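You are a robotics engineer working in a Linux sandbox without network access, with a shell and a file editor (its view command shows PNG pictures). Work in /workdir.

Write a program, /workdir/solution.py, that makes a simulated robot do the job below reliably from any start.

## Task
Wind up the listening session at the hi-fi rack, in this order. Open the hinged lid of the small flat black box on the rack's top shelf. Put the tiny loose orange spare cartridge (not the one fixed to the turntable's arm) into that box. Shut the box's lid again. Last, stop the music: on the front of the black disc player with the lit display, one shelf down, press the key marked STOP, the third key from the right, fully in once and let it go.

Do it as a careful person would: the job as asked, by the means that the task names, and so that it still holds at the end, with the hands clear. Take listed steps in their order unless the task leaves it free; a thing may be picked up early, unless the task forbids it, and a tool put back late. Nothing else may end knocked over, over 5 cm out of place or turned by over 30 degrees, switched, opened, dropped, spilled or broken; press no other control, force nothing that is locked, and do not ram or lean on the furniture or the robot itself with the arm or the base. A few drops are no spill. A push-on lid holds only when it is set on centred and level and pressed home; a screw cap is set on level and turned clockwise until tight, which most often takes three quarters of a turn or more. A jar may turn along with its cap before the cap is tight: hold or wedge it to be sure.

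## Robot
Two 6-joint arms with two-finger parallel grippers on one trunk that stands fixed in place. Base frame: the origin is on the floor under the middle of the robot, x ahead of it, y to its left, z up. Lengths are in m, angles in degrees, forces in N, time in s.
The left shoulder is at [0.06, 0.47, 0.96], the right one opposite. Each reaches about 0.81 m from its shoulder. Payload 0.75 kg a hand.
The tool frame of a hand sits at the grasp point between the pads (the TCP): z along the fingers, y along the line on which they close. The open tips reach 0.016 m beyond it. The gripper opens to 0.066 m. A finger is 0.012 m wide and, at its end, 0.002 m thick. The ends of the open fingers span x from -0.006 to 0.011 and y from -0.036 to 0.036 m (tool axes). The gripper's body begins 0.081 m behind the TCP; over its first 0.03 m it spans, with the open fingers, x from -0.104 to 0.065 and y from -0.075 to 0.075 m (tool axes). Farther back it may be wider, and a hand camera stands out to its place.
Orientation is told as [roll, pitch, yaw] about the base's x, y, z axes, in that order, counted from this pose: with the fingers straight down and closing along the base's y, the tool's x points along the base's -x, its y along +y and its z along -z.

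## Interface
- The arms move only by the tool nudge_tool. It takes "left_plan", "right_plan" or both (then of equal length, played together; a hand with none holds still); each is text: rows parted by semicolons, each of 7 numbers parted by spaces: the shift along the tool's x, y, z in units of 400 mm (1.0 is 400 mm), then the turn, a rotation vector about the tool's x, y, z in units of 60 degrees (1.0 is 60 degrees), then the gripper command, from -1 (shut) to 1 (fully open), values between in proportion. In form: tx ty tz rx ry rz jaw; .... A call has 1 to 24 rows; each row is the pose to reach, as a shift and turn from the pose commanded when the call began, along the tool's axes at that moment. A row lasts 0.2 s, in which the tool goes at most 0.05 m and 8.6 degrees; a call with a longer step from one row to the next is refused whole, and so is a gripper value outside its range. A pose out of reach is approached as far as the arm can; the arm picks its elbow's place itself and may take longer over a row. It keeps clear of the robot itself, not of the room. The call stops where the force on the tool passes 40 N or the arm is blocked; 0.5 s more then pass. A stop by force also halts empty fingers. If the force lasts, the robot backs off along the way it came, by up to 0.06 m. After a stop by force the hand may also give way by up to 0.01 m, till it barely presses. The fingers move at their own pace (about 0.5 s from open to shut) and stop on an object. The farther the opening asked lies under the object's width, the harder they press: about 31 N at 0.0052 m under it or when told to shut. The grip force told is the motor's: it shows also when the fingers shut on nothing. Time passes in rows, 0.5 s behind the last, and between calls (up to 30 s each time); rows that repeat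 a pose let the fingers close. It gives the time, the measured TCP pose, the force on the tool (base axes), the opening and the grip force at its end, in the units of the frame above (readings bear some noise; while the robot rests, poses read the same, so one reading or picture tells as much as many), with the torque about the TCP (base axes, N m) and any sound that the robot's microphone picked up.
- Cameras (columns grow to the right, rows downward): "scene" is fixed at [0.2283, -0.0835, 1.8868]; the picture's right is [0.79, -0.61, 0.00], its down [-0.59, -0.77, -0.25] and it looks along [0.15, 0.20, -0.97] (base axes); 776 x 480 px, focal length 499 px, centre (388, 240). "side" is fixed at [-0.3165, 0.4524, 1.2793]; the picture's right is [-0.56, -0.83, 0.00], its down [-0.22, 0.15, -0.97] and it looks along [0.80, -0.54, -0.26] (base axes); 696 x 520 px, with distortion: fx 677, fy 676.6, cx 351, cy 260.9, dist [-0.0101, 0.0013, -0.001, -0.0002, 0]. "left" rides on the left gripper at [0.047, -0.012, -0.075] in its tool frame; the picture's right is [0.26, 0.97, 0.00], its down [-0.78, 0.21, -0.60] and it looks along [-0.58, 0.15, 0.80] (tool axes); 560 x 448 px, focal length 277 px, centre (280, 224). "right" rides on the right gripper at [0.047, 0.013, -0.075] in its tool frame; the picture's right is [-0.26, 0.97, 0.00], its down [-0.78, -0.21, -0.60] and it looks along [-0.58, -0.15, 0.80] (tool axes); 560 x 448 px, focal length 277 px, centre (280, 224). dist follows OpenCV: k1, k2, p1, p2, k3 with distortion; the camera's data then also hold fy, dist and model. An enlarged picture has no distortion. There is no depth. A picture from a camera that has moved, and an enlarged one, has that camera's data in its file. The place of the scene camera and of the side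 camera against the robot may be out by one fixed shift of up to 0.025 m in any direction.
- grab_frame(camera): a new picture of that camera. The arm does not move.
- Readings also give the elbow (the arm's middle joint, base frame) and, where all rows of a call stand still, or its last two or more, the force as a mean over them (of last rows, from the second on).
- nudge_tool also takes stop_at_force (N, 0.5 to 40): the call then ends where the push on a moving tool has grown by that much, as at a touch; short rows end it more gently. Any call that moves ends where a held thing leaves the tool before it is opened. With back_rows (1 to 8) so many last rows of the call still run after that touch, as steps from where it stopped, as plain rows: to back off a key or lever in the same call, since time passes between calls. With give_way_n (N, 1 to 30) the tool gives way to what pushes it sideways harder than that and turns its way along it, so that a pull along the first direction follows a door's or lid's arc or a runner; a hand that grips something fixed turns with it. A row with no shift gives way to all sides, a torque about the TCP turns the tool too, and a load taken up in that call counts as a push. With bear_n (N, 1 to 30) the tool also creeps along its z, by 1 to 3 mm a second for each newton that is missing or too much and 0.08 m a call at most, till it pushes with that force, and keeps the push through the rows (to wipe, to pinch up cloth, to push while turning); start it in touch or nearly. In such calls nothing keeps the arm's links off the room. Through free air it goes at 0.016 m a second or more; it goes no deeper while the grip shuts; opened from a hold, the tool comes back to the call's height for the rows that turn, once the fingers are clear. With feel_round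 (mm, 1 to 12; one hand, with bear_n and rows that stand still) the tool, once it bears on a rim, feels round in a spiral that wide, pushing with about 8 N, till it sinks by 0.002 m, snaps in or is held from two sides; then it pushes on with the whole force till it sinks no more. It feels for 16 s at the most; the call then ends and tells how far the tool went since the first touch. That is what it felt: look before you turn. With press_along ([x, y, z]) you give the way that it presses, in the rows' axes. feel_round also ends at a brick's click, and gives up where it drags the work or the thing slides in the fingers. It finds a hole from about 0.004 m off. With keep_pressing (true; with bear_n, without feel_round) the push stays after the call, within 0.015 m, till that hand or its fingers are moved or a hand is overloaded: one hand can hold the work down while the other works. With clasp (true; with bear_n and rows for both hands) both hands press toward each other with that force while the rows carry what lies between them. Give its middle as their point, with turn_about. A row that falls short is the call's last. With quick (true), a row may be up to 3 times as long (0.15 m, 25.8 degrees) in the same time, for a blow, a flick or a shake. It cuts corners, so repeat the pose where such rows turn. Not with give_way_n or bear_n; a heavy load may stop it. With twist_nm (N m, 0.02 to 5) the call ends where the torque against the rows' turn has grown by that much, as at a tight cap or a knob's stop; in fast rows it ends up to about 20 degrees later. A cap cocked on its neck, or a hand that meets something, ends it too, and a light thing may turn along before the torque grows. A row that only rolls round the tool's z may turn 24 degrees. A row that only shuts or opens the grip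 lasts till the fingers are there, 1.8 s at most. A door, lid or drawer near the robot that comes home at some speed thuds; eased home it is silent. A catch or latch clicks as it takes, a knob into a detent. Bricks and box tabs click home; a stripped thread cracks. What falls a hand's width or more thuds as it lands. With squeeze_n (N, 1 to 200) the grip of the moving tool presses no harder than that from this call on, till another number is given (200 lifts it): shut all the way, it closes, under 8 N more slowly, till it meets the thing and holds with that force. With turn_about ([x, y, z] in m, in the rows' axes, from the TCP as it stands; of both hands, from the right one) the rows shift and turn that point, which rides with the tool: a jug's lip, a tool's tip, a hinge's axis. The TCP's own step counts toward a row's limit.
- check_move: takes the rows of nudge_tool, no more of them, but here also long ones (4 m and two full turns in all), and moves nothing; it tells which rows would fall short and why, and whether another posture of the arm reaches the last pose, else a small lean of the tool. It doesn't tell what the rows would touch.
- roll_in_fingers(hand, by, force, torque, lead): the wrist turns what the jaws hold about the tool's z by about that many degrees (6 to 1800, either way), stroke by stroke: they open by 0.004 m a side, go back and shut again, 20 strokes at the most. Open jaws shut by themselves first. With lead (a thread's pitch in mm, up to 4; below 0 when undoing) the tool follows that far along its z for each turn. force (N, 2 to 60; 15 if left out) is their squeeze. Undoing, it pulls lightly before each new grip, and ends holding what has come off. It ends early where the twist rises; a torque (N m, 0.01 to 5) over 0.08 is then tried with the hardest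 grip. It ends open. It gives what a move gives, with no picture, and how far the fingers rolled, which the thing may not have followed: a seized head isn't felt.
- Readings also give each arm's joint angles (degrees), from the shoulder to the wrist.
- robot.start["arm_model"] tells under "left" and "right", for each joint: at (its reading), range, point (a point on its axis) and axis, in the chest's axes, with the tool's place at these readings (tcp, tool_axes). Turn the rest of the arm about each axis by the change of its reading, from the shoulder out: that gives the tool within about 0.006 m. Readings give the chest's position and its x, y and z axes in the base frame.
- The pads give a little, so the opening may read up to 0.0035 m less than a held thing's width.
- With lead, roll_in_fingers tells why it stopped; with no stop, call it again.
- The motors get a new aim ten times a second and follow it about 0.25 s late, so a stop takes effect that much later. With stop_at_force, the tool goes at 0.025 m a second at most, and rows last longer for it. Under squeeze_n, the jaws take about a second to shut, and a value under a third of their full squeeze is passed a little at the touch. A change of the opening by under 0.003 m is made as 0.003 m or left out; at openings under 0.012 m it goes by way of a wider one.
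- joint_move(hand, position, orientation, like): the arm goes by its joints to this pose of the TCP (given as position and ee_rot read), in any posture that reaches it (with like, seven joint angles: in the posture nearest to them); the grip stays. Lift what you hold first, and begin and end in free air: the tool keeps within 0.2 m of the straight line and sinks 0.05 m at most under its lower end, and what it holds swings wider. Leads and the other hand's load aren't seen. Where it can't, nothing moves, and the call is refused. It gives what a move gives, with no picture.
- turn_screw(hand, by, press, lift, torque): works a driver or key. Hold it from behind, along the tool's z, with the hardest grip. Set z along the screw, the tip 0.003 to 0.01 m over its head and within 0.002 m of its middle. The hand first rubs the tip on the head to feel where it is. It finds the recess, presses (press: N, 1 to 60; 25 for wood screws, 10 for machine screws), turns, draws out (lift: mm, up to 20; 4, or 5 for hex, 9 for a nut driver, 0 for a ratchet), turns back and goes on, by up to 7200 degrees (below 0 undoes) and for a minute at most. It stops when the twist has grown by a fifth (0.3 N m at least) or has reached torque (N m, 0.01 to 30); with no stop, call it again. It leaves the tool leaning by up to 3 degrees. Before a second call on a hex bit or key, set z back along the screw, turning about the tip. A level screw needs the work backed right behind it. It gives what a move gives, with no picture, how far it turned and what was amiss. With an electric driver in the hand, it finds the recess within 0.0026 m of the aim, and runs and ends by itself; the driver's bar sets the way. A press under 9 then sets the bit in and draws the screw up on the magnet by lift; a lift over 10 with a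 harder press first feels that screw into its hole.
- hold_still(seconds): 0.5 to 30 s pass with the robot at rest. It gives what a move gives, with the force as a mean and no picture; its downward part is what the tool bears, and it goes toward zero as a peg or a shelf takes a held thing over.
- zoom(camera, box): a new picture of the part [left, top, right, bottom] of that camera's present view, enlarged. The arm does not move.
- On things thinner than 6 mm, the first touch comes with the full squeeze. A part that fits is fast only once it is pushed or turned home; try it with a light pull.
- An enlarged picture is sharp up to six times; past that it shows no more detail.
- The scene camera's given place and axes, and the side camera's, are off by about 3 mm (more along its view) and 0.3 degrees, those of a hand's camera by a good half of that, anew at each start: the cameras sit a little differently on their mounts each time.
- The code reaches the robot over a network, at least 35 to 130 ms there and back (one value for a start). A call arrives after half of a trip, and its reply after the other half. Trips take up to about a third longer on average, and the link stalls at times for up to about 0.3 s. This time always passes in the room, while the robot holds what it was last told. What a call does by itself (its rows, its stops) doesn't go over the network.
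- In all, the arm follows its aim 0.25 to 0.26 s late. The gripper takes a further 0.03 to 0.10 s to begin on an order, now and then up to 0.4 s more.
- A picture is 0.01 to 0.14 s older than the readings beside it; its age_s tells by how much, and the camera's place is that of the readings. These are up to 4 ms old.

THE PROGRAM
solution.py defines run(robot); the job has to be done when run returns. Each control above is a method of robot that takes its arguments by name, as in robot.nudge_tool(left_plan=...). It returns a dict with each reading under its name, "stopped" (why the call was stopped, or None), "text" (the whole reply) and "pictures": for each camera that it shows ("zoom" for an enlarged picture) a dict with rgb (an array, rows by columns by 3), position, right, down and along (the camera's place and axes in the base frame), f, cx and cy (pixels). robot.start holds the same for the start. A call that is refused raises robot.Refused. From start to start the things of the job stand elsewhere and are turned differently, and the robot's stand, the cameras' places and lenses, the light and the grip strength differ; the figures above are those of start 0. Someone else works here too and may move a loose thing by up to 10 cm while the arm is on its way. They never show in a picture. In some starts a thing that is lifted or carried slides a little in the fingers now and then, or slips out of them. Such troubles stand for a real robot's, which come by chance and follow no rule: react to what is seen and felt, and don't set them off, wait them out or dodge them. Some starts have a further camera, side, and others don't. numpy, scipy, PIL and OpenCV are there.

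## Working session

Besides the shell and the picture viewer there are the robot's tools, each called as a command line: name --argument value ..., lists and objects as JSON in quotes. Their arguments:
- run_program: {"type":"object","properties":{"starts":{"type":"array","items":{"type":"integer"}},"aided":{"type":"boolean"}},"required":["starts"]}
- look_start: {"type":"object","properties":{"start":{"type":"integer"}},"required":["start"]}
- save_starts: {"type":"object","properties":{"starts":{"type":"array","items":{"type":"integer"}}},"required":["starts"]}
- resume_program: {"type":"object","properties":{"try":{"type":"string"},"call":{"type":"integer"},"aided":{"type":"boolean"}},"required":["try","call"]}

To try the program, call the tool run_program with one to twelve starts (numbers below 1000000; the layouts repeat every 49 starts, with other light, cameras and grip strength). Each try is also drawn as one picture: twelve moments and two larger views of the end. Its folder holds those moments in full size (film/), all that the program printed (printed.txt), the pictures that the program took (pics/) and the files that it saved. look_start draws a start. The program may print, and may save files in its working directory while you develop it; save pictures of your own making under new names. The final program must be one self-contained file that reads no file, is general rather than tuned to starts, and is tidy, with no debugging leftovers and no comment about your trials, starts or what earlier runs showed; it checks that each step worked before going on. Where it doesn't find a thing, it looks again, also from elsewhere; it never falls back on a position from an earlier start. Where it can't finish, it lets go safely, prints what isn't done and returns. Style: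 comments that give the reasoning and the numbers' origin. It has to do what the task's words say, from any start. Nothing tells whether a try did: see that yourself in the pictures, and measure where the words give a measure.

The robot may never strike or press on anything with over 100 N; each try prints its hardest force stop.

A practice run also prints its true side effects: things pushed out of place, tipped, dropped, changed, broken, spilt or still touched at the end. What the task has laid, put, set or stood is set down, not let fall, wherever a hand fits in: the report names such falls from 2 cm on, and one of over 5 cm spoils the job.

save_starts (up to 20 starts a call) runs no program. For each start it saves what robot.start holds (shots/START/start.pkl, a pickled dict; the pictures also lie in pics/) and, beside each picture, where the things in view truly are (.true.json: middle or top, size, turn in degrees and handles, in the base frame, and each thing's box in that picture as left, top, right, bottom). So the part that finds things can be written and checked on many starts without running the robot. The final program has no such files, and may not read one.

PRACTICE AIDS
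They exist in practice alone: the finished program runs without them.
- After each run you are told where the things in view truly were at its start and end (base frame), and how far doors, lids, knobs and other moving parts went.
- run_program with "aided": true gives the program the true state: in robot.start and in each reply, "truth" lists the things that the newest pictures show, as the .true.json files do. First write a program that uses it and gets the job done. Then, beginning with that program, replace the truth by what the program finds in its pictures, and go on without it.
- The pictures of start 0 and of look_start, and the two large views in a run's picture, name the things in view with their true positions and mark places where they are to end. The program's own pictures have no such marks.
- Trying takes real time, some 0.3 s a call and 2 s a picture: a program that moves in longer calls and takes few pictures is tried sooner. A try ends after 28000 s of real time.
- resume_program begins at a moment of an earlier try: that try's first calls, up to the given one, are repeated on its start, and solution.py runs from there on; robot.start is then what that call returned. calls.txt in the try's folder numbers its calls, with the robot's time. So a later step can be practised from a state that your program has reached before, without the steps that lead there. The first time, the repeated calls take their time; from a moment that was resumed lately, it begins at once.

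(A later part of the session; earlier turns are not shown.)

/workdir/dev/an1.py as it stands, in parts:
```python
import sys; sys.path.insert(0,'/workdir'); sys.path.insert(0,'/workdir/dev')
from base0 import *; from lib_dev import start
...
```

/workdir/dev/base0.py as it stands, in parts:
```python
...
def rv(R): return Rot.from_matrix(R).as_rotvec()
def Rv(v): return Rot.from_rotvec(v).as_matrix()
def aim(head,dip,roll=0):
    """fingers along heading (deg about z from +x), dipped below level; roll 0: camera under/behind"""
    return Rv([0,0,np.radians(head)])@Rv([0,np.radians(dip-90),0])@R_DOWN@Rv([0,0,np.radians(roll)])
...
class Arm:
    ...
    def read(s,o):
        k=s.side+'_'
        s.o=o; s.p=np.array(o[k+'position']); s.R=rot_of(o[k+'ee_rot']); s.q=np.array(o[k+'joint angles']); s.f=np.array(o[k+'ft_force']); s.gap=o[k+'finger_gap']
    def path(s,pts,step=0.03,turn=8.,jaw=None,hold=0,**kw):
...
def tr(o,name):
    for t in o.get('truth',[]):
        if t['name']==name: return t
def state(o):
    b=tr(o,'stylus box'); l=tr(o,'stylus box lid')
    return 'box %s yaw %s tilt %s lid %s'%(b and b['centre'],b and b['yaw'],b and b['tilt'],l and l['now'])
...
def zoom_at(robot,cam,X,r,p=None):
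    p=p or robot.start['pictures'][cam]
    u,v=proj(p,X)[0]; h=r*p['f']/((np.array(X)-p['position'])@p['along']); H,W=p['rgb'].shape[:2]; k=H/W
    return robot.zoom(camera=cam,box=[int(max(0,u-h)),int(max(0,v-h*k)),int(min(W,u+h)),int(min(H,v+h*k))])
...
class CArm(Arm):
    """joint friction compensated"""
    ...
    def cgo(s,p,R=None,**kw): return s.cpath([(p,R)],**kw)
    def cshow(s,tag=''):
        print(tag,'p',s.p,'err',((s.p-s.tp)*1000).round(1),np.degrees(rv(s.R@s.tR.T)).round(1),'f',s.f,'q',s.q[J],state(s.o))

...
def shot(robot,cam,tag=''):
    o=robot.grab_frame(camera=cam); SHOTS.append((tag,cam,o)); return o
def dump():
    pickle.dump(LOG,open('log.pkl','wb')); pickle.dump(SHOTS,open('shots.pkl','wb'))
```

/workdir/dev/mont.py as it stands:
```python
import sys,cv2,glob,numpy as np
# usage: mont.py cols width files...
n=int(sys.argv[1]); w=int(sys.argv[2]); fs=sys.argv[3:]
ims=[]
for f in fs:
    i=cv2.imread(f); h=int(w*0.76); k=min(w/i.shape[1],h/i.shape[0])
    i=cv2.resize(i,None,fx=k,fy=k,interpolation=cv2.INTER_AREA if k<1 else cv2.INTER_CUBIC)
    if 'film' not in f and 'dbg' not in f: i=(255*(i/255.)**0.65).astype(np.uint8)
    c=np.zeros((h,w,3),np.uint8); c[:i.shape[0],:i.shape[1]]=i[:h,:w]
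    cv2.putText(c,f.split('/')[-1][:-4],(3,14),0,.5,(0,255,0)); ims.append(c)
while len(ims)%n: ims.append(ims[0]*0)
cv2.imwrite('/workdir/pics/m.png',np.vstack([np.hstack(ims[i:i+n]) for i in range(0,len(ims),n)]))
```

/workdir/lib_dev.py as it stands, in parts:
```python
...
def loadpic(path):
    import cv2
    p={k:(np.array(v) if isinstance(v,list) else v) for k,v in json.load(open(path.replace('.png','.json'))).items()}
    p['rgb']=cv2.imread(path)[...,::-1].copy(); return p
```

run_program --starts '[4,3]' --aided true

```text
start 4: the program ran to its end; ended at 21 s after 18 calls; force stops 0; side effects: none; picture: runs/010_start4/film.png
truly, at the start (base frame, m): stylus box lid middle [0.479, 0.195, 0.916], turned to -0.0 degrees (shut 0.0, open 105.0); spare cartridge middle [0.452, -0.159, 0.893], turned -14.0 degrees; stylus box middle [0.48, 0.195, 0.899], turned -90.0 degrees; disc player stop key middle [0.498, -0.208, 0.701], slid to -0.0 (shut 0.0, open 0.002); brass weight middle [0.515, 0.086, 0.986], turned -90.0 degrees; black turntable speed key middle [0.515, -0.221, 0.98], slid to -0.0 (shut 0.0, open 0.002); black turntable start key middle [0.515, -0.261, 0.98], slid to -0.0 (shut 0.0, open 0.002); turntable lid middle [0.671, -0.096, 1.028], turned to -0.0 degrees (shut 0.0, open 75.0); record middle [0.69, -0.046, 0.995], turned -90.0 degrees; black turntable platter middle [0.69, -0.046, 0.981], turned to -0.0 degrees (shut 0.0, open 360.0)
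truly, at the end (base frame, m): stylus box lid middle [0.479, 0.195, 0.916], turned to -0.0 degrees (shut 0.0, open 105.0); spare cartridge middle [0.452, -0.159, 0.893], turned -14.0 degrees; stylus box middle [0.48, 0.195, 0.899], turned -90.0 degrees; disc player stop key middle [0.498, -0.208, 0.701], slid to -0.0 (shut 0.0, open 0.002); brass weight middle [0.515, 0.086, 0.986], turned -90.0 degrees; black turntable speed key middle [0.515, -0.221, 0.98], slid to -0.0 (shut 0.0, open 0.002); black turntable start key middle [0.515, -0.261, 0.98], slid to -0.0 (shut 0.0, open 0.002); record middle [0.69, -0.046, 0.995], turned -90.0 degrees; black turntable platter middle [0.69, -0.046, 0.981], turned to -0.0 degrees (shut 0.0, open 360.0); turntable lid middle [0.671, -0.096, 1.028], turned to -0.0 degrees (shut 0.0, open 75.0); black turntable middle [0.677, -0.096, 0.952], turned -90.0 degrees; disc tray middle [0.591, 0.025, 0.726], slid to 0.0 (shut 0.0, open 0.15)
truly, parts that move: stylus box lid turns from 0 (shut) to 105 (open) degrees: -0 at the start, -0 to -0 on the way, -0 at the end; disc player stop key slides from 0 (shut) to 2 (open) mm: -0 at the start, -0 to -0 on the way, -0 at the end; black turntable speed key slides from 0 (shut) to 2 (open) mm: -0 at the start, -0 to -0 on the way, -0 at the end; black turntable start key slides from 0 (shut) to 2 (open) mm: -0 at the start, -0 to -0 on the way, -0 at the end; turntable lid turns from 0 (shut) to 75 (open) degrees: -0 at the start, -0 to -0 on the way, -0 at the end; black turntable platter turns from 0 (shut) to 360 (open) degrees: -0 at the start, -0 to -0 on the way, -0 at the end; disc player power key slides from 0 (shut) to 2 (open) mm: -0 at the start, -0 to -0 on the way, -0 at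 the end; disc tray slides from 0 (shut) to 150 (open) mm: 0 at the start, 0 to 0 on the way, 0 at the end
limit -10 105 0

start 3: the program ran to its end; ended at 21 s after 19 calls; force stops 0; side effects: none; picture: runs/010_start3/film.png
truly, at the start (base frame, m): stylus box lid middle [0.479, 0.295, 0.916], turned to -0.0 degrees (shut 0.0, open 105.0); spare cartridge middle [0.452, -0.075, 0.893], turned 14.0 degrees; stylus box middle [0.48, 0.295, 0.899], turned -90.0 degrees; disc player stop key middle [0.498, -0.108, 0.701], slid to -0.0 (shut 0.0, open 0.002); brass weight middle [0.515, 0.186, 0.986], turned -90.0 degrees; fir cone middle [0.551, -0.728, 0.967], turned -96.0 degrees; black turntable start key middle [0.515, -0.161, 0.98], slid to -0.0 (shut 0.0, open 0.002); black turntable speed key middle [0.515, -0.121, 0.98], slid to -0.0 (shut 0.0, open 0.002)
truly, at the end (base frame, m): stylus box lid middle [0.479, 0.295, 0.916], turned to -0.0 degrees (shut 0.0, open 105.0); spare cartridge middle [0.452, -0.075, 0.893], turned 14.0 degrees; stylus box middle [0.48, 0.295, 0.899], turned -90.0 degrees; disc player stop key middle [0.498, -0.108, 0.701], slid to -0.0 (shut 0.0, open 0.002); brass weight middle [0.515, 0.186, 0.986], turned -90.0 degrees; fir cone middle [0.54, 0.085, 0.791], turned -86.0 degrees; record middle [0.69, 0.054, 0.995], turned -90.0 degrees; black turntable platter middle [0.69, 0.054, 0.981], turned to -0.0 degrees (shut 0.0, open 360.0); turntable lid middle [0.671, 0.004, 1.028], turned to -0.0 degrees (shut 0.0, open 75.0); black turntable middle [0.677, 0.004, 0.952], turned -90.0 degrees; fir cone middle [0.551, -0.728, 0.967], turned -96.0 degrees; disc tray middle [0.591, 0.125,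 0.726], slid to 0.0 (shut 0.0, open 0.15); disc player power key middle [0.498, 0.185, 0.675], slid to -0.0 (shut 0.0, open 0.002); black turntable start key middle [0.515, -0.161, 0.98], slid to -0.0 (shut 0.0, open 0.002); black turntable speed key middle [0.515, -0.121, 0.98], slid to -0.0 (shut 0.0, open 0.002); fir cone middle [0.595, 0.012, 0.79], turned -93.0 degrees
truly, parts that move: stylus box lid turns from 0 (shut) to 105 (open) degrees: -0 at the start, -0 to -0 on the way, -0 at the end; disc player stop key slides from 0 (shut) to 2 (open) mm: -0 at the start, -0 to -0 on the way, -0 at the end; black turntable start key slides from 0 (shut) to 2 (open) mm: -0 at the start, -0 to -0 on the way, -0 at the end; black turntable speed key slides from 0 (shut) to 2 (open) mm: -0 at the start, -0 to -0 on the way, -0 at the end; black turntable platter turns from 0 (shut) to 360 (open) degrees: -0 at the start, -0 to -0 on the way, -0 at the end; turntable lid turns from 0 (shut) to 75 (open) degrees: -0 at the start, -0 to -0 on the way, -0 at the end; disc tray slides from 0 (shut) to 150 (open) mm: 0 at the start, 0 to 0 on the way, 0 at the end; disc player power key slides from 0 (shut) to 2 (open) mm: -0 at the start, -0 to -0 on the way, -0 at the end
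limit -60 40 90
```

```bash
cd /workdir; python3 dev/mont.py 4 480 $(ls runs/010_start3/pics/*.png | grep -v 000_) $(ls runs/010_start4/pics/*.png | grep -v 000_ | sed -n '1p;6p')
```

```text
(no output)
```

View /workdir/pics/m.png

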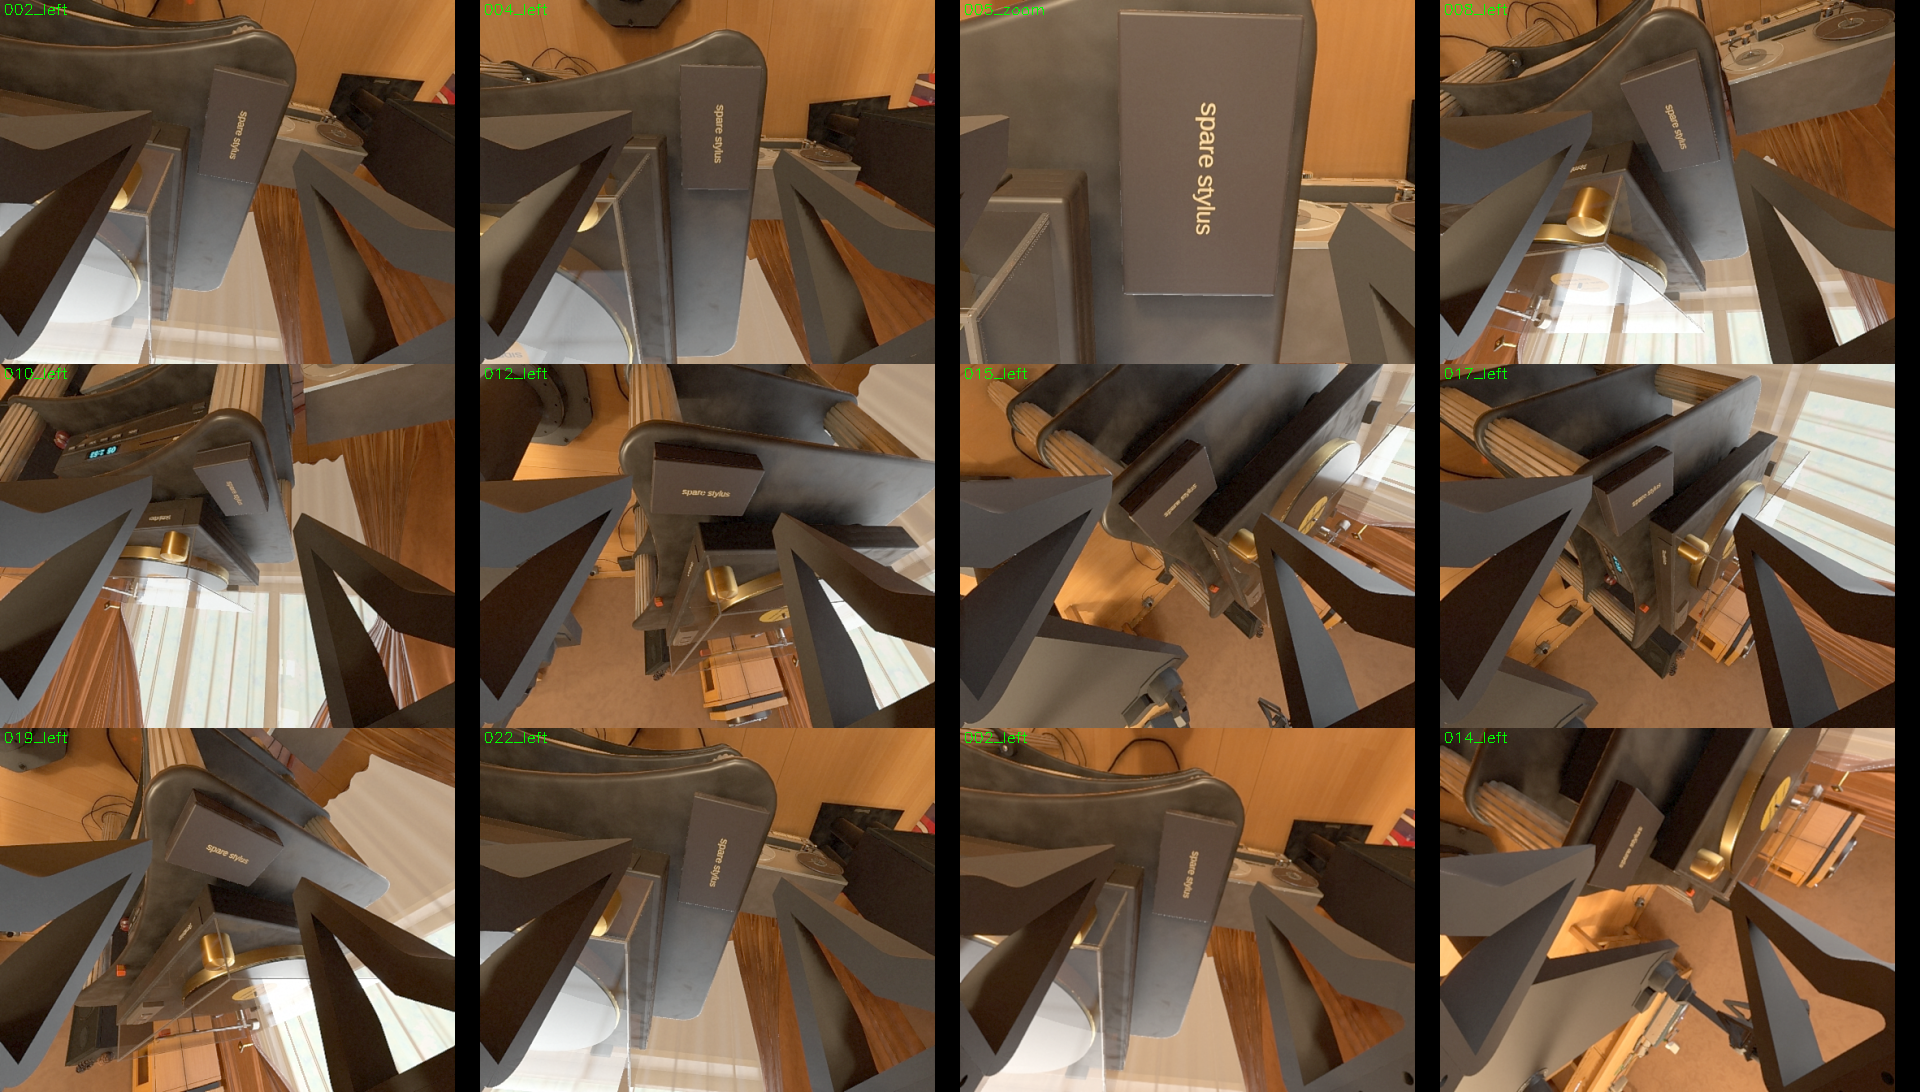

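```bash
cd /workdir; cat > dev/an2.py <<'EOF'
import sys; sys.path.insert(0,'/workdir'); sys.path.insert(0,'/workdir/dev')
from base0 import *; from lib_dev import loadpic
p=loadpic('runs/010_start3/pics/005_zoom.png')
im=(255*(p['rgb'][...,::-1]/255.)**0.6).astype(np.uint8)
out=[]
for (u,v) in ((196,14),(422,16),(203,362),(386,363)):
    x0=max(0,u-20);y0=max(0,v-14)
    c=cv2.resize(im[y0:y0+36,x0:x0+40],None,fx=10,fy=10,interpolation=cv2.INTER_NEAREST); cv2.putText(c,'%d,%d'%(x0,y0),(3,14),0,.5,(0,255,0)); out.append(c)
cv2.imwrite('pics/m.png',np.hstack(out)); print({k:v for k,v in p.items() if k!='rgb'})
EOF
python3 dev/an2.py
```

```text
{'position': array([0.436 , 0.2741, 1.1437]), 'right': array([-0.0767,  0.9951,  0.0617]), 'down': array([0.9263, 0.0482, 0.3737]), 'along': array([ 0.3689,  0.0858, -0.9255]), 'f': 629.8, 'cx': 270.9, 'cy': 342.4, 'age_s': 0.041}
```

View /workdir/pics/m.png

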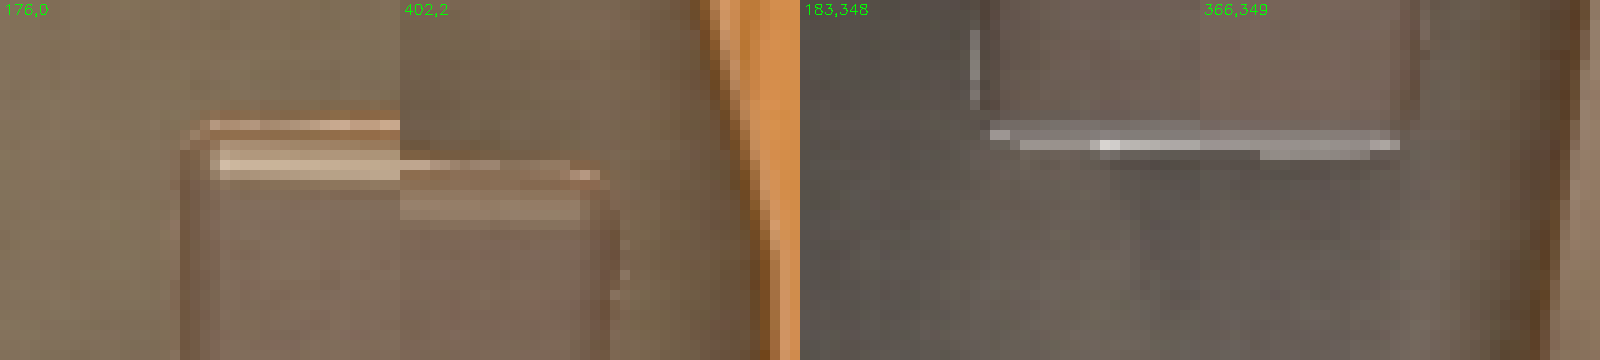

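```bash
cd /workdir; cat > dev/an2.py <<'EOF'
import sys; sys.path.insert(0,'/workdir'); sys.path.insert(0,'/workdir/dev')
from base0 import *; from lib_dev import loadpic
p=loadpic('runs/010_start3/pics/005_zoom.png')
uv=np.array([(194,11.7),(424,19),(200.3,362.7),(388,364.8)])
X=np.array([(-.062,-.037,.0325),(-.062,.037,.0325),(.06,-.037,.0325),(.06,.037,.0325)])
K=np.array([[p['f'],0,p['cx']],[0,p['f'],p['cy']],[0,0,1]])
ok,r,t=cv2.solvePnP(X,uv,K,None,flags=cv2.SOLVEPNP_IPPE); r,t=cv2.solvePnPRefineLM(X,uv,K,None,r,t)
print(cv2.projectPoints(X,r,t,K,None)[0][:,0]-uv)
Rc=Rv(r[:,0]).T; c=-Rc@t[:,0]+[0.48,0.295,0.886]
print('cam',c,c-p['position'],np.degrees(rv(Rc@np.array([p['right'],p['down'],p['along']]))))
res=0.0001
us=(np.arange(640)-319.5)*res; vs=-(np.arange(160)-79.5)*res
U,V=np.meshgrid(us,vs); P=np.stack([U,V,np.full_like(U,0.034)],-1).reshape(-1,3)
m=cv2.projectPoints(P,r,t,K,None)[0].reshape(160,640,2).astype(np.float32)-.5
im=cv2.remap(p['rgb'],m[...,0],m[...,1],cv2.INTER_CUBIC)
g=im[...,1].astype(float); lo,hi=np.percentile(g,[40,98]); a=np.clip((g-lo)/(hi-lo),0,1)
np.save('dev/label_hi.npy',a)
ys,xs=np.nonzero(a>.5); print(us[[xs.min(),xs.max()]],vs[[ys.min(),ys.max()]])
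b=cv2.resize(a,(128,32),interpolation=cv2.INTER_AREA)
cv2.imwrite('pics/m.png',np.vstack([im[...,::-1],cv2.cvtColor((255*cv2.resize((b>.45)*1.,(640,160),interpolation=cv2.INTER_NEAREST)).astype(np.uint8),cv2.COLOR_GRAY2BGR)]))
EOF
python3 dev/an2.py
```

```text
[[ -10.0787   94.4195]
 [-273.6739  239.3799]
 [ 227.0708 -193.3652]
 [   2.6925  -49.1426]]
cam [0.4587 0.3359 0.6076] [ 0.0227  0.0618 -0.5361] [-129.3306 -108.5351  -20.0348]
[-0.0007  0.0123] [ 0.008 -0.008]
```

View /workdir/pics/m.png

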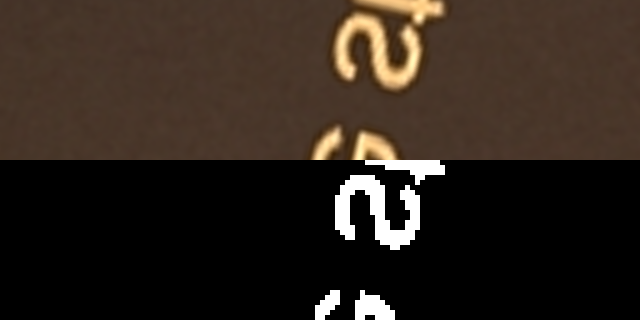

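```bash
cd /workdir; python3 - <<'EOF'
s=open('dev/an2.py').read()
s=s.replace("ok,r,t=cv2.solvePnP(X,uv,K,None,flags=cv2.SOLVEPNP_IPPE);","Rw=np.array([p['right'],p['down'],p['along']]); r=rv(Rw).reshape(3,1); t=(-Rw@(p['position']-[0.48,0.295,0.886])).reshape(3,1);")
open('dev/an2.py','w').write(s)
EOF
python3 dev/an2.py
```

```text
[[-0.0483 -0.0046]
 [ 0.0229  0.1008]
 [-0.1466 -0.0404]
 [ 0.1802 -0.0767]]
cam [0.4405 0.2761 1.1445] [0.0045 0.002  0.0008] [-1.769   0.0082 -2.9344]
[-0.0282  0.0287] [ 0.0052 -0.005 ]
```

View /workdir/pics/m.png

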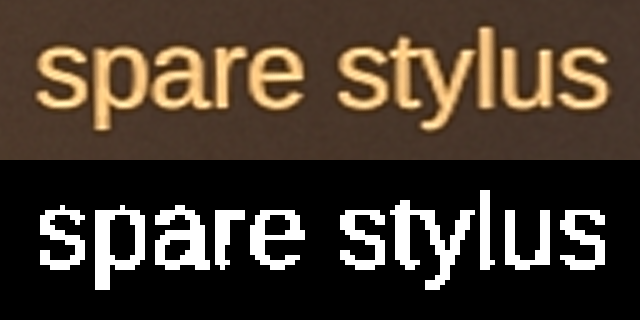

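```bash
cd /workdir; python3 - <<'EOF'
import numpy as np,cv2,base64,zlib
a=np.load('dev/label_hi.npy')
b=cv2.resize(a[16:144,20:620],(120,26),interpolation=cv2.INTER_AREA) if 0 else cv2.resize(a[20:140,20:620],(120,24),interpolation=cv2.INTER_AREA)
m=b>.5
print('\n'.join(''.join('#' if v else ' ' for v in r) for r in m))
h=[np.packbits(r).tobytes().hex() for r in m]
open('dev/label.txt','w').write(' '.join(h))
EOF
cat > dev/vis0.py <<'EOF'
class Pic:
    def __init__(s,p):
        s.rgb=p['rgb']; s.c=np.array(p['position'],float); U,_,V=np.linalg.svd(np.array([p['right'],p['down'],p['along']],float).T); s.R=U@V
        s.f=p['f']; s.pp=np.array([p['cx'],p['cy']]); s.log=np.log(s.rgb.astype(np.float32)+12.); s.free=np.ones(s.rgb.shape[:2],np.uint8)
    def px(s,X):
        d=(np.asarray(X,float)-s.c)@s.R
        return s.pp+s.f*d[...,:2]/np.maximum(d[...,2:],1e-3)
    def ray(s,uv):
        uv=np.asarray(uv,float); return np.concatenate([(uv-s.pp)/s.f,np.ones(uv.shape[:-1]+(1,))],-1)@s.R.T
    def on_plane(s,uv,z):
        d=s.ray(uv); return s.c+d*((z-s.c[2])/d[...,2:])
    def at(s,img,uv):
        m=(np.asarray(uv)-.5).astype(np.float32)
        return cv2.remap(img,m[...,0],m[...,1],cv2.INTER_LINEAR,borderMode=cv2.BORDER_REPLICATE)
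    def seen(s,uv):
        m=np.clip(np.floor(uv),-1,[s.free.shape[1],s.free.shape[0]]).astype(int)+1
        return np.pad(s.free,1)[m[...,1],m[...,0]]>0
    def mask_fingers(s,p,R,gap,grow=4):
        for sg in(-1,1):
            X=FINGER*[1,sg,1]+[0,sg*gap/2,0]
            cv2.fillConvexPoly(s.free,cv2.convexHull(np.clip(s.px(X@R.T+p),-5000,5000).astype(np.int32)),0)
        s.free=cv2.erode(s.free,np.ones((2*grow+1,)*2,np.uint8))
FINGER=np.array([[-.005,0,.016],[.008,0,.016],[-.005,.003,.016],[.008,.003,.016],[-.037,0,-.05],[.021,0,-.045],[-.037,.026,-.05],[.021,.026,-.045],[-.03,0,-.066],[.014,0,-.066],[.014,.028,-.066],[-.03,.028,-.066]])
def bitmap(text): return np.array([np.unpackbits(np.frombuffer(bytes.fromhex(r),np.uint8)) for r in text.split()],np.float32)
LABEL=bitmap('@LABEL@')
def Rz(a): return Rv([0,0,a])
def patch(pic,img,R,t,w,h,res):
    U,V=np.meshgrid((np.arange(w)-(w-1)/2)*res,-(np.arange(h)-(h-1)/2)*res)
    uv=pic.px(t+U[...,None]*R[:,0]+V[...,None]*R[:,1])
    return pic.at(img,uv),pic.seen(uv)
def blur(a,s): return cv2.GaussianBlur(a,(0,0),s)
def find_label(pic,centre,radius,R0=np.eye(3)):
    """returns score, pixel positions of 4 label points"""
    g=pic.log[...,:2].mean(-1); res=0.001; n=int(2*radius/res)+80
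    top,ok=patch(pic,g,R0,centre,n,n,res); top=blur(top,1.0)
    top=np.where(ok,top-cv2.morphologyEx(top,cv2.MORPH_OPEN,np.ones((15,15),np.uint8)),0).astype(np.float32)
    T=blur(cv2.resize(np.pad(LABEL,((72,72),(24,24))),None,fx=.5,fy=.5,interpolation=cv2.INTER_AREA),1.3)
    best=[]
    for a in range(0,360,6):
        t=cv2.warpAffine(T,cv2.getRotationMatrix2D((41.5,41.5),a,1),(84,84))
        m=cv2.warpAffine(np.pad(np.ones((32,76),np.float32),((26,26),(4,4))),cv2.getRotationMatrix2D((41.5,41.5),a,1),(84,84))
        t=(t-(t*m).sum()/m.sum())*m
        s1=cv2.matchTemplate(top,m,cv2.TM_CCORR); s2=cv2.matchTemplate(top*top,m,cv2.TM_CCORR)
        r=cv2.matchTemplate(top,t,cv2.TM_CCORR)/np.sqrt((np.maximum(s2-s1*s1/m.sum(),0)+m.sum()*0.01**2)*(t*t).sum())
        _,v,_,(x,y)=cv2.minMaxLoc(r); best.append((v,a,(x+41.5-(n-1)/2)*res,-(y+41.5-(n-1)/2)*res))
    best.sort(reverse=True); tried=[]; out=(0,None)
    for v,a,x,y in best:
        if any(abs((a-b+180)%360-180)<20 and np.hypot(x-p,y-q)<.02 for b,p,q in tried): continue
        for b in(a,a+180):
            tried.append((b,x,y)); r=fit_label(pic,R0@Rz(np.radians(b)),centre+R0@[x,y,0])
            if r[0]>out[0]: out=r
        if len(tried)>=6 or out[0]>.8: break
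    return out
LABEL_PTS=np.array([[-.024,-.003,.034],[.024,-.003,.034],[.024,.003,.034],[-.024,.003,.034]])
def fit_label(pic,R,t):
    g=pic.log[...,:2].mean(-1); res=.0005
    img,ok=patch(pic,g,R,t,200,80,res); T=np.pad(LABEL,10)
    soft=max(0.8,0.6*np.linalg.norm(t-pic.c)/pic.f/res); out=(0,None)
    for k in(1,.9,1.1):
        W=np.array([[k,0,99.5-69.5*k],[0,k,39.5-21.5*k]],np.float32)
        try:
            for s in(3,1.5,.5):
                v,W=cv2.findTransformECC(blur(T,np.hypot(s,soft)),blur(img,s),W,cv2.MOTION_AFFINE,(3,40,1e-4),ok.astype(np.uint8),1)
        except cv2.error: continue
        if v>out[0] and .5<np.linalg.det(W[:,:2])<1.8:
            q=np.c_[69.5+LABEL_PTS[:,0]/res,21.5-LABEL_PTS[:,1]/res,np.ones(4)]@W.T
            out=(v,pic.px(t+np.outer((q[:,0]-99.5)*res,R[:,0])-np.outer((q[:,1]-39.5)*res,R[:,1])))
        if out[0]>.85: break
    return out
def cuboid_edges(lo,hi,eye,bevel=0.0005):
    """edges of a cuboid that border a face turned to the eye"""
    lo=np.array(lo)+bevel; hi=np.array(hi)-bevel; out=[]
    for ax in range(3):
        b,c=(ax+1)%3,(ax+2)%3
        for i in(0,1):
            for j in(0,1):
                vis=[eye[b]>hi[b] if i else eye[b]<lo[b], eye[c]>hi[c] if j else eye[c]<lo[c]]
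                if any(vis):
                    p=lo.copy(); p[b]=(lo,hi)[i][b]; p[c]=(lo,hi)[j][c]; q=p.copy(); q[ax]=hi[ax]; out.append((p,q,ax,i,j,all(vis)))
    return out
def box_edges(eye):
    out=[]
    for p,q,ax,i,j,inner in cuboid_edges((-.06,-.037,0),(.06,.037,.034),eye):
        p=p.copy();q=q.copy()
        if ax==2: q[2]=.026
        elif p[2]>.02:
            for e in(p,q):
                if e[0]<0: e[0]-=.002
        out.append((p,q))
    return out
def edge_offsets(pic,A,B,reach):
    """best straight edge near the image segment A-B: points, normal, strength"""
    L=np.linalg.norm(B-A); 
    if L<12 or L>3000: return None
    d=(B-A)/L; n=np.array([-d[1],d[0]]); s=np.linspace(.06,.94,int(np.clip(L/1.5,10,120))); P=A+np.outer(s,B-A)
    ok=pic.seen(P)&pic.seen(P+n*min(reach,4))&pic.seen(P-n*min(reach,4))
    if ok.sum()<8: return None
    s=s[ok];P=P[ok]; st=max(.5,reach/14); m=int(np.ceil(reach/st)); off=np.arange(-m,m+1)*st; w=max(1.,st*1.2)
    G=lambda o:pic.at(pic.log,P[:,None]+(off+o)[None,:,None]*n)
    D=(G(w*.6)+G(w*1.4)-G(-w*.6)-G(-w*1.4))/2
    D=np.concatenate([D.mean(-1,keepdims=True),2*(D[...,:1]-D[...,1:2]),D[...,1:2]-D[...,2:]],-1)
    D=cv2.blur(D,(1,7)); E=np.sqrt(np.linalg.norm(D,axis=-1))
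    k=(s-s[0])/(s[-1]-s[0]); i0,i1=np.meshgrid(np.arange(2*m+1),np.arange(2*m+1),indexing='ij')
    S=cv2.remap(E,(i0.reshape(-1,1)*(1-k)+i1.reshape(-1,1)*k).astype(np.float32),np.tile(np.arange(len(s),dtype=np.float32),(i0.size,1)),cv2.INTER_LINEAR).mean(1).reshape(i0.shape)
    Sw=S*(1-.2*((i0-m)**2+(i1-m)**2)/(2*m*m))
    a,b=np.unravel_index(Sw.argmax(),S.shape); near=(abs(i0-a)<=1)&(abs(i1-b)<=1); ww=np.maximum(S-S[a,b]*.85,0)*near
    o0,o1=((ww*i0).sum()/ww.sum()-m)*st,((ww*i1).sum()/ww.sum()-m)*st
    return s[[0,-1]],np.array([P[0]+o0*n,P[-1]+o1*n]),n,S[a,b]/np.median(S),np.linalg.norm(P[-1]-P[0])
def solve_pose(pic,R,t,points,lines,prior,sig_r,sig_t):
    from scipy.optimize import least_squares
    R0,t0=prior
    def res(x):
        Rn=Rv(x[:3])@R; tn=t+x[3:]; r=[]
        for X,uv,w in points: r.append(((pic.px(X@Rn.T+tn)-uv)*w).ravel())
        for X,uv,n,w in lines:
            e=(pic.px(X@Rn.T+tn)-uv)@n*w; r.append(e/np.sqrt(np.sqrt(1+(e*e).mean()/2)))
        r.append(rv(Rn@R0.T)/sig_r); r.append((tn-t0)/sig_t)
        return np.concatenate(r)
    o=least_squares(res,np.zeros(6),x_scale=[.01]*3+[.001]*3,method='lm')
    return Rv(o.x[:3])@R,t+o.x[3:]
def fit_box(pic,R,t,label,sig_r=np.radians([4,4,10]),sig_t=.02,reaches=(.005,.003,.0015,.001),dbg=None):
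    prior=(R,t); pts=[] if label is None else [(LABEL_PTS,label,1.2)]
    if pts: R,t=solve_pose(pic,R,t,pts,[],prior,sig_r,sig_t)
    for reach in reaches:
        lines=[]
        for p,q in box_edges(R.T@(pic.c-t)):
            X=np.array([p,q])@R.T+t; depth=(X.mean(0)-pic.c)@pic.R[:,2]; mm=pic.f/depth*.001
            e=edge_offsets(pic,*pic.px(X),max(2,reach*1000*mm))
            if e is None: continue
            s,uv,n,k,L=e; lines.append((p+np.outer(s,q-p),uv,n,min(1,L/60)**.5/max(.7,.5*mm)))
        R,t=solve_pose(pic,R,t,pts,lines,prior,sig_r,sig_t)
    err=[np.abs((pic.px(X@R.T+t)-uv)@n).max() for X,uv,n,w in lines]
    return R,t,err
def draw_box(pic,R,t,path,k=2):
    im=cv2.resize((255*(pic.rgb[...,::-1]/255.)**.6).astype(np.uint8),None,fx=k,fy=k,interpolation=cv2.INTER_CUBIC)
    im[cv2.resize(pic.free,None,fx=k,fy=k,interpolation=cv2.INTER_NEAREST)==0,0]+=40
    uv=[]
    for p,q in box_edges(R.T@(pic.c-t)):
        P=pic.px(np.linspace(p,q,12)@R.T+t)*k; uv.append(P)
        for a in P: cv2.circle(im,tuple(np.clip(a-.5,-9999,9999).round().astype(int).tolist()),1,(0,255,0),-1)
    uv=np.concatenate(uv); lo=np.maximum(uv.min(0)-30,0).astype(int); hi=(uv.max(0)+30).astype(int)
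    cv2.imwrite(path,im[lo[1]:hi[1],lo[0]:hi[0]])
EOF
sed -i "s/@LABEL@/$(cat dev/label.txt)/" dev/vis0.py
cat > dev/an3.py <<'EOF'
import sys,time,os; sys.path.insert(0,'/workdir')
exec(open('/workdir/dev/base0.py').read()); exec(open('/workdir/dev/vis0.py').read())
os.system('rm -f pics/dbg*'); n=0
for run in sys.argv[1:]:
    for tag,cam,o in pickle.load(open(run+'/shots.pkl','rb')):
        if cam!='left': continue
        pic=Pic(o['pictures'][cam]); Rt=pic.R@np.linalg.inv(np.array([[0.26,0.97,0],[-0.78,0.21,-0.60],[-0.58,0.15,0.80]]).T); pt=pic.c-Rt@[0.047,-0.012,-0.075]
        pic.mask_fingers(pt,Rt,0.066)
        b=tr(o,'stylus box'); t0=np.array(b['centre'])-[0,0,.013]; R0=Rz(np.radians(b['yaw']+90))
        T=time.time(); sc,lab=find_label(pic,t0+[0,0,.034],.08)
        if lab is None: print('none'); continue
        P=pic.on_plane(lab,.92); d=P[1]+P[2]-P[0]-P[3]
        R,t,err=fit_box(pic,Rz(np.arctan2(d[1],d[0])),P.mean(0)-[0,0,.034],lab)
        E=R0@R.T; true_tcp=t0+E@(pt-t)
        print(run[-7:],'%.2f'%sc,'rot',np.degrees(rv(E)).round(1),'in tool',np.degrees(Rt.T@rv(E)).round(1),'tcp',((true_tcp-pt)*1000).round(1),'err',np.round(err,1),'%.1fs'%(time.time()-T))
        draw_box(pic,R,t,'pics/dbg%02d.png'%n,3); n+=1
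EOF
python3 dev/an3.py runs/010_start3 runs/010_start4; python3 dev/mont.py 6 320 pics/dbg*
```

```text
                                                                                                                        
                                                                                                                        
                                                                                            ##                          
                                                                                            ##                          
                                                                            ##              ##                          
                               #                                            ##              ##                          
     #######   #########    #######    ######   ######           #######  ########      ### ##   ##     ##    ######    
    ###   ###  ####   ###  ###   ###   ######  ###   ###        ###   ###  ###  ###     ##  ##   ##     ##   ##   ###   
    ##         ###     ##  ###    ##   ###     ##     ##        ##     ##  ###   ##     ##  ##   ##     ##  ###    ##   
    ###        ###     ##         ##   ###    ###     ##        ###        ###   ###   ##   ##   ##     ##  ###         
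    #####      ###     ##     ######   ##     ###     ##         ####      ###    ##   ##   ##   ##     ##   ####       
      ######   ###     ##   ########   ##     ###########         ######   ###    ##   ##   ##   ##     ##    ######    
         ####  ###     ##  ###    ##   ##     ##                     ####  ###     ## ##    ##   ##     ##       ####   
           ##  ###     ##  ##     ##   ##     ###                      ##  ###     ## ##    ##   ##     ##         ##   
    #      ##  ###     ##  ##     ##   ##     ###               ##     ##  ###     #####    ##   ##    ###         ##   
    ##     ##  ####   ###  ##    ####  ##      ###   ###        ##     ##  ###      ###     ##   ##    ###  ###    ##   
    ########   #########   ####### ### ###      #######          #######    ####    ###     ##   #########   ########   
       ###     ###  ##       ###   ###  #         ###              ####      ##     ##       #     ###        #####     
               ###                                                                  ##                                  
               ###                                                                 ###                                  
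               ###                                                               ####                                   
               ###                                                               ###                                    
                                                                                                                        
                                                                                                                        
_start3 0.96 rot [-1.1 -1.3 -3.4] in tool [ 1.  -1.3  3.4] tcp [ 1.1 -2.1  3.6] err [0.3 0.1 0.4 0.4 0.6] 0.6s
_start3 0.96 rot [-1.4 -0.4 -3.1] in tool [ 0.5 -0.6  3.3] tcp [ 3.8 -2.4 -1.3] err [0.6 0.2 0.1 0.3] 0.3s
_start3 0.95 rot [ 0.1 -2.3 -3.1] in tool [-0.7 -1.9  3.3] tcp [ 1.3 -3.8  1.5] err [0.1 0.1 1.2 1.8 0.2 1.  0.6 0.6 0.5] 0.4s
_start3 0.91 rot [ 0.2 -1.5 -3. ] in tool [ 0.7 -1.2  3. ] tcp [2.9 2.1 8.8] err [0.2 0.1 0.1 1.9 0.6 0.2 0.7 0.6 0.1] 0.3s
_start3 0.95 rot [ 0.9 -2.4 -2.4] in tool [-1.6  0.3  3.1] tcp [ 2.7 -1.8  2.1] err [0.5 0.5 0.5 0.6 0.5 0.2 1.6 0.5 0.1] 0.4s
_start3 0.93 rot [ 2.7 -1.9 -1.9] in tool [0.3 1.3 3.6] tcp [4.5 2.1 5.5] err [0.1 0.4 0.5 0.6 0.8 0.6 0.6 0.5 0.1] 0.3s
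_start3 0.92 rot [ 2.9 -1.7 -1.4] in tool [-0.6  1.   3.4] tcp [2.5 3.3 8.3] err [0.  0.2 0.4 1.6 0.5 0.6 0.5 0.1] 0.3s
_start3 0.94 rot [ 0.4 -1.2 -3.3] in tool [-0.5 -0.9  3.4] tcp [ 3.7 -0.6  5.8] err [0.2 0.1 0.1 0.9 0.5 0.1 1.1 0.4 0.5] 0.3s
_start3 0.96 rot [-0.7 -1.3 -3.3] in tool [ 0.7 -1.3  3.3] tcp [ 1.3 -3.2  3.6] err [0.3 0.1 0.3 0.3 0.5] 0.3s
_start4 0.93 rot [-1.1  2.8 -4.2] in tool [1.1 2.8 4.2] tcp [-4.2  4.9  7.3] err [0.3 0.2 0.3 0.3 0.5] 0.3s
_start4 0.92 rot [ 0.2  2.2 -3.3] in tool [1.4 2.  3.1] tcp [-3.9  2.2  2.1] err [0.  0.5 1.9 1.6 0.2 0.6 0.5 1.3] 0.3s
_start4 0.91 rot [ 0.7  3.2 -3. ] in tool [2.4 3.1 2.1] tcp [-2.2  9.   3.5] err [0.6 0.1 0.4 1.9 1.  0.1 0.6 0.5 0.6] 0.4s
_start4 0.92 rot [-0.8  1.5 -3.3] in tool [ 2.3 -1.5  2.5] tcp [0.3 2.5 2. ] err [0.5 0.6 0.2 0.1 0.4 0.5 1.6 1.  0. ] 0.3s
_start4 0.91 rot [ 0.2 -0.9 -1.4] in tool [-0.5 -0.4  1.5] tcp [-2.5 -1.2  1.1] err [0.5 1.  0.4 1.1 0.5 1.  1.  0.6 0.1] 0.4s
_start4 0.91 rot [-0.3 -1.  -3.5] in tool [-0.8 -2.2  2.8] tcp [10.3  0.4 10.7] err [0.3 0.6 0.4 0.6 0.6 0.5] 0.3s
_start4 0.92 rot [ 2.7  2.7 -1.6] in tool [ 3.4 -0.1  2.2] tcp [4.8 9.9 3.6] err [0.  0.1 0.4 1.1 0.6 0.1 1.  0.5 0.4] 0.4s
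_start4 0.92 rot [ 0.1  3.5 -3.4] in tool [4.  0.5 2.7] tcp [0.5 7.7 3.7] err [0.1 0.1 0.  0.5 0.2 0.1 0.7 0.5 0.1] 0.3s
_start4 0.94 rot [-1.1  2.8 -4.2] in tool [1.1 2.8 4.2] tcp [-4.2  5.1  7. ] err [0.6 0.  0.4 0.4 0.5] 0.4s
```

View /workdir/pics/m.png

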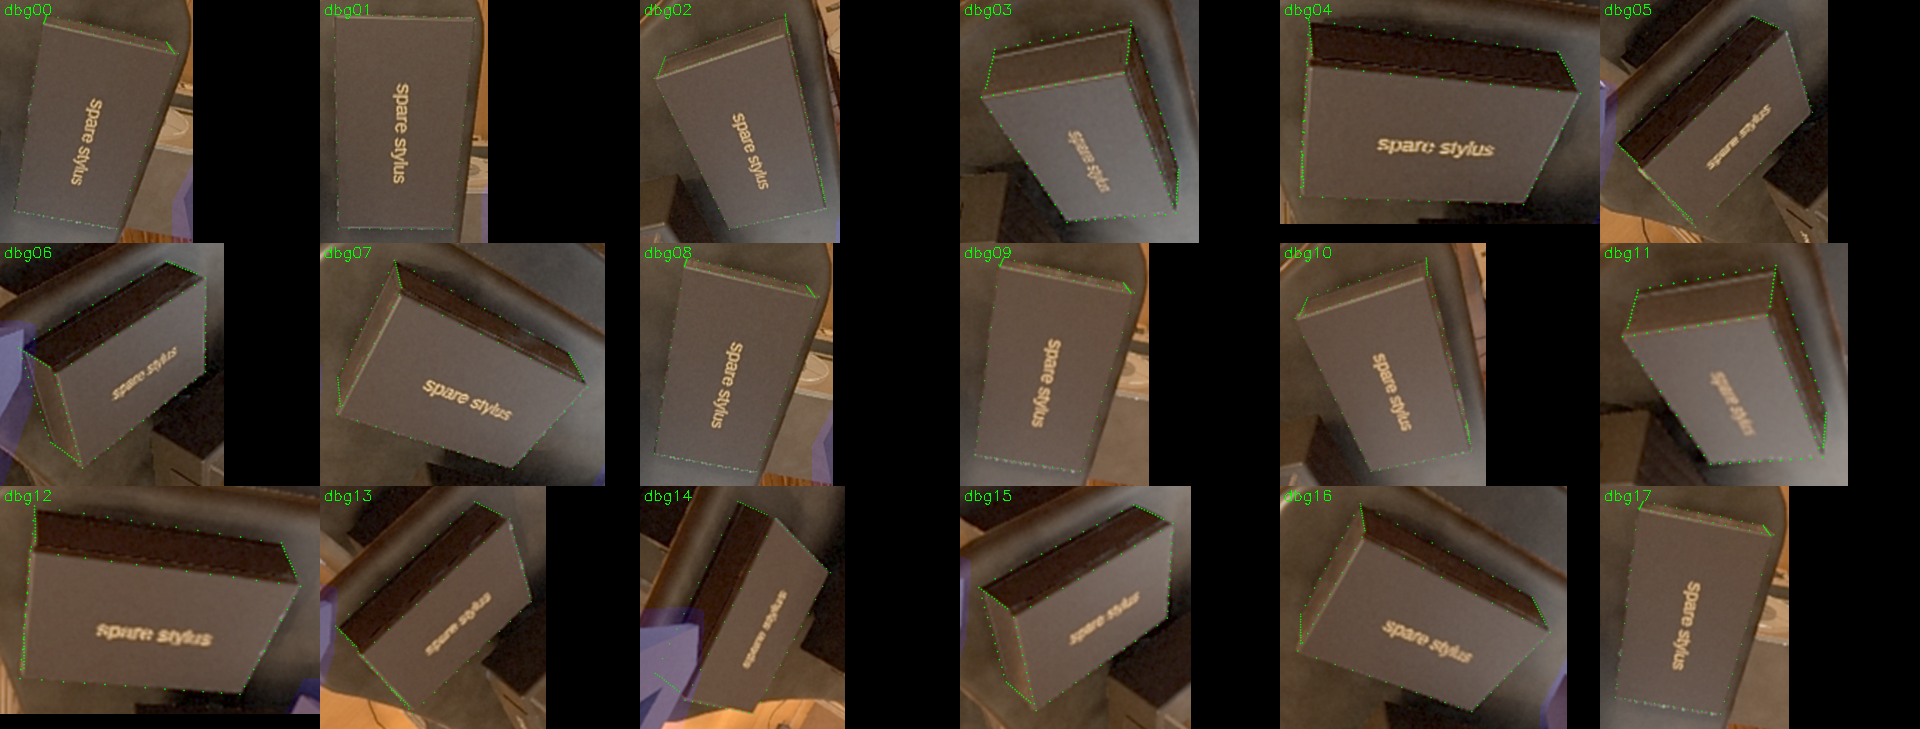

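```bash
cd /workdir; cat >> dev/vis0.py <<'EOF'
NDBG=[0]
def hand_pic(robot,A):
    o=shot(robot,A.side); pic=Pic(o['pictures'][A.side]); pic.mask_fingers(A.p,A.R,A.gap); return pic,o
def see_box(robot,A,prev=None,label=True):
    pic,o=hand_pic(robot,A); lab=None; sc=0
    if prev is None:
        b=tr(o,'stylus box'); R,t=Rz(np.radians(b['yaw']+90)),np.array(b['centre'])-[0,0,.013]
        sc,lab=find_label(pic,t+[0,0,.034],.08); P=pic.on_plane(lab,.92); d=P[1]+P[2]-P[0]-P[3]
        R,t,err=fit_box(pic,Rz(np.arctan2(d[1],d[0])),P.mean(0)-[0,0,.034],lab)
    else:
        R,t=prev
        if label:
            sc,lab=find_label(pic,t+R[:,2]*.034,.04,R)
            if sc<.75: lab=None
        R,t,err=fit_box(pic,R,t,lab,sig_r=np.radians([2,2,4]),sig_t=.008)
    b=tr(o,'stylus box'); t0=np.array(b['centre'])-[0,0,.013]; R0=Rz(np.radians(b['yaw']+90)); E=R0@R.T
    print('see %.2f'%sc,'hidden rot',np.degrees(rv(E)).round(1),'tcp',((t0+E@(A.p-t)-A.p)*1000).round(1),'err %.1f'%np.mean(err))
    draw_box(pic,R,t,'dbg%02d.png'%NDBG[0],2); NDBG[0]+=1
    return R,t
EOF
cat > dev/e7.py <<'EOF'
def run(robot):
    L=CArm(robot,'left'); b=np.array(tr(robot.start,'stylus box')['centre']); b[2]=0.886
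    B=(np.eye(3),b)
    def to(X,R,tip,**kw):
        Rw=B[0]@R; L.cgo(B[1]+B[0]@X-Rw@tip,Rw,**kw)
    low=np.array([0.002,-0.033,0.016]); mid=np.array([0.002,0,0.016])
    print(aim(0,0,90))
    to([-0.11,0,0.10],aim(-10,30,90),mid,jaw=1); B=see_box(robot,L)
    to([-0.09,0,0.075],aim(-5,10,90),mid); B=see_box(robot,L,B)
    R=aim(0,-5,90)
    to([-0.08,0,0.06],R,mid); B=see_box(robot,L,B)
    to([-0.08,0,0.045],R,mid,jaw=-1,hold=4)
    to([-0.075,0,0.020],R,mid); L.cshow('low')
    to([-0.057,0,0.020],R,mid,step=0.003); L.cshow('in')
    h=b+[-0.06,0,0.02]; zoom_at(robot,'side',h,0.06); shot(robot,'left')
    for g,dz,dx in ((0.013,0.0,0.0),(0.019,0.001,0.001),(0.026,0.003,0.002),(0.034,0.006,0.003)):
        to([-0.057+dx,0,0.020+dz],R,mid,step=0.003,jaw=g/0.033-1); print(L.gap,state(L.o)); zoom_at(robot,'side',h,0.06)
    dump()
EOF
cat dev/base0.py dev/vis0.py dev/e7.py > solution.py
```

```text
(no output)
```

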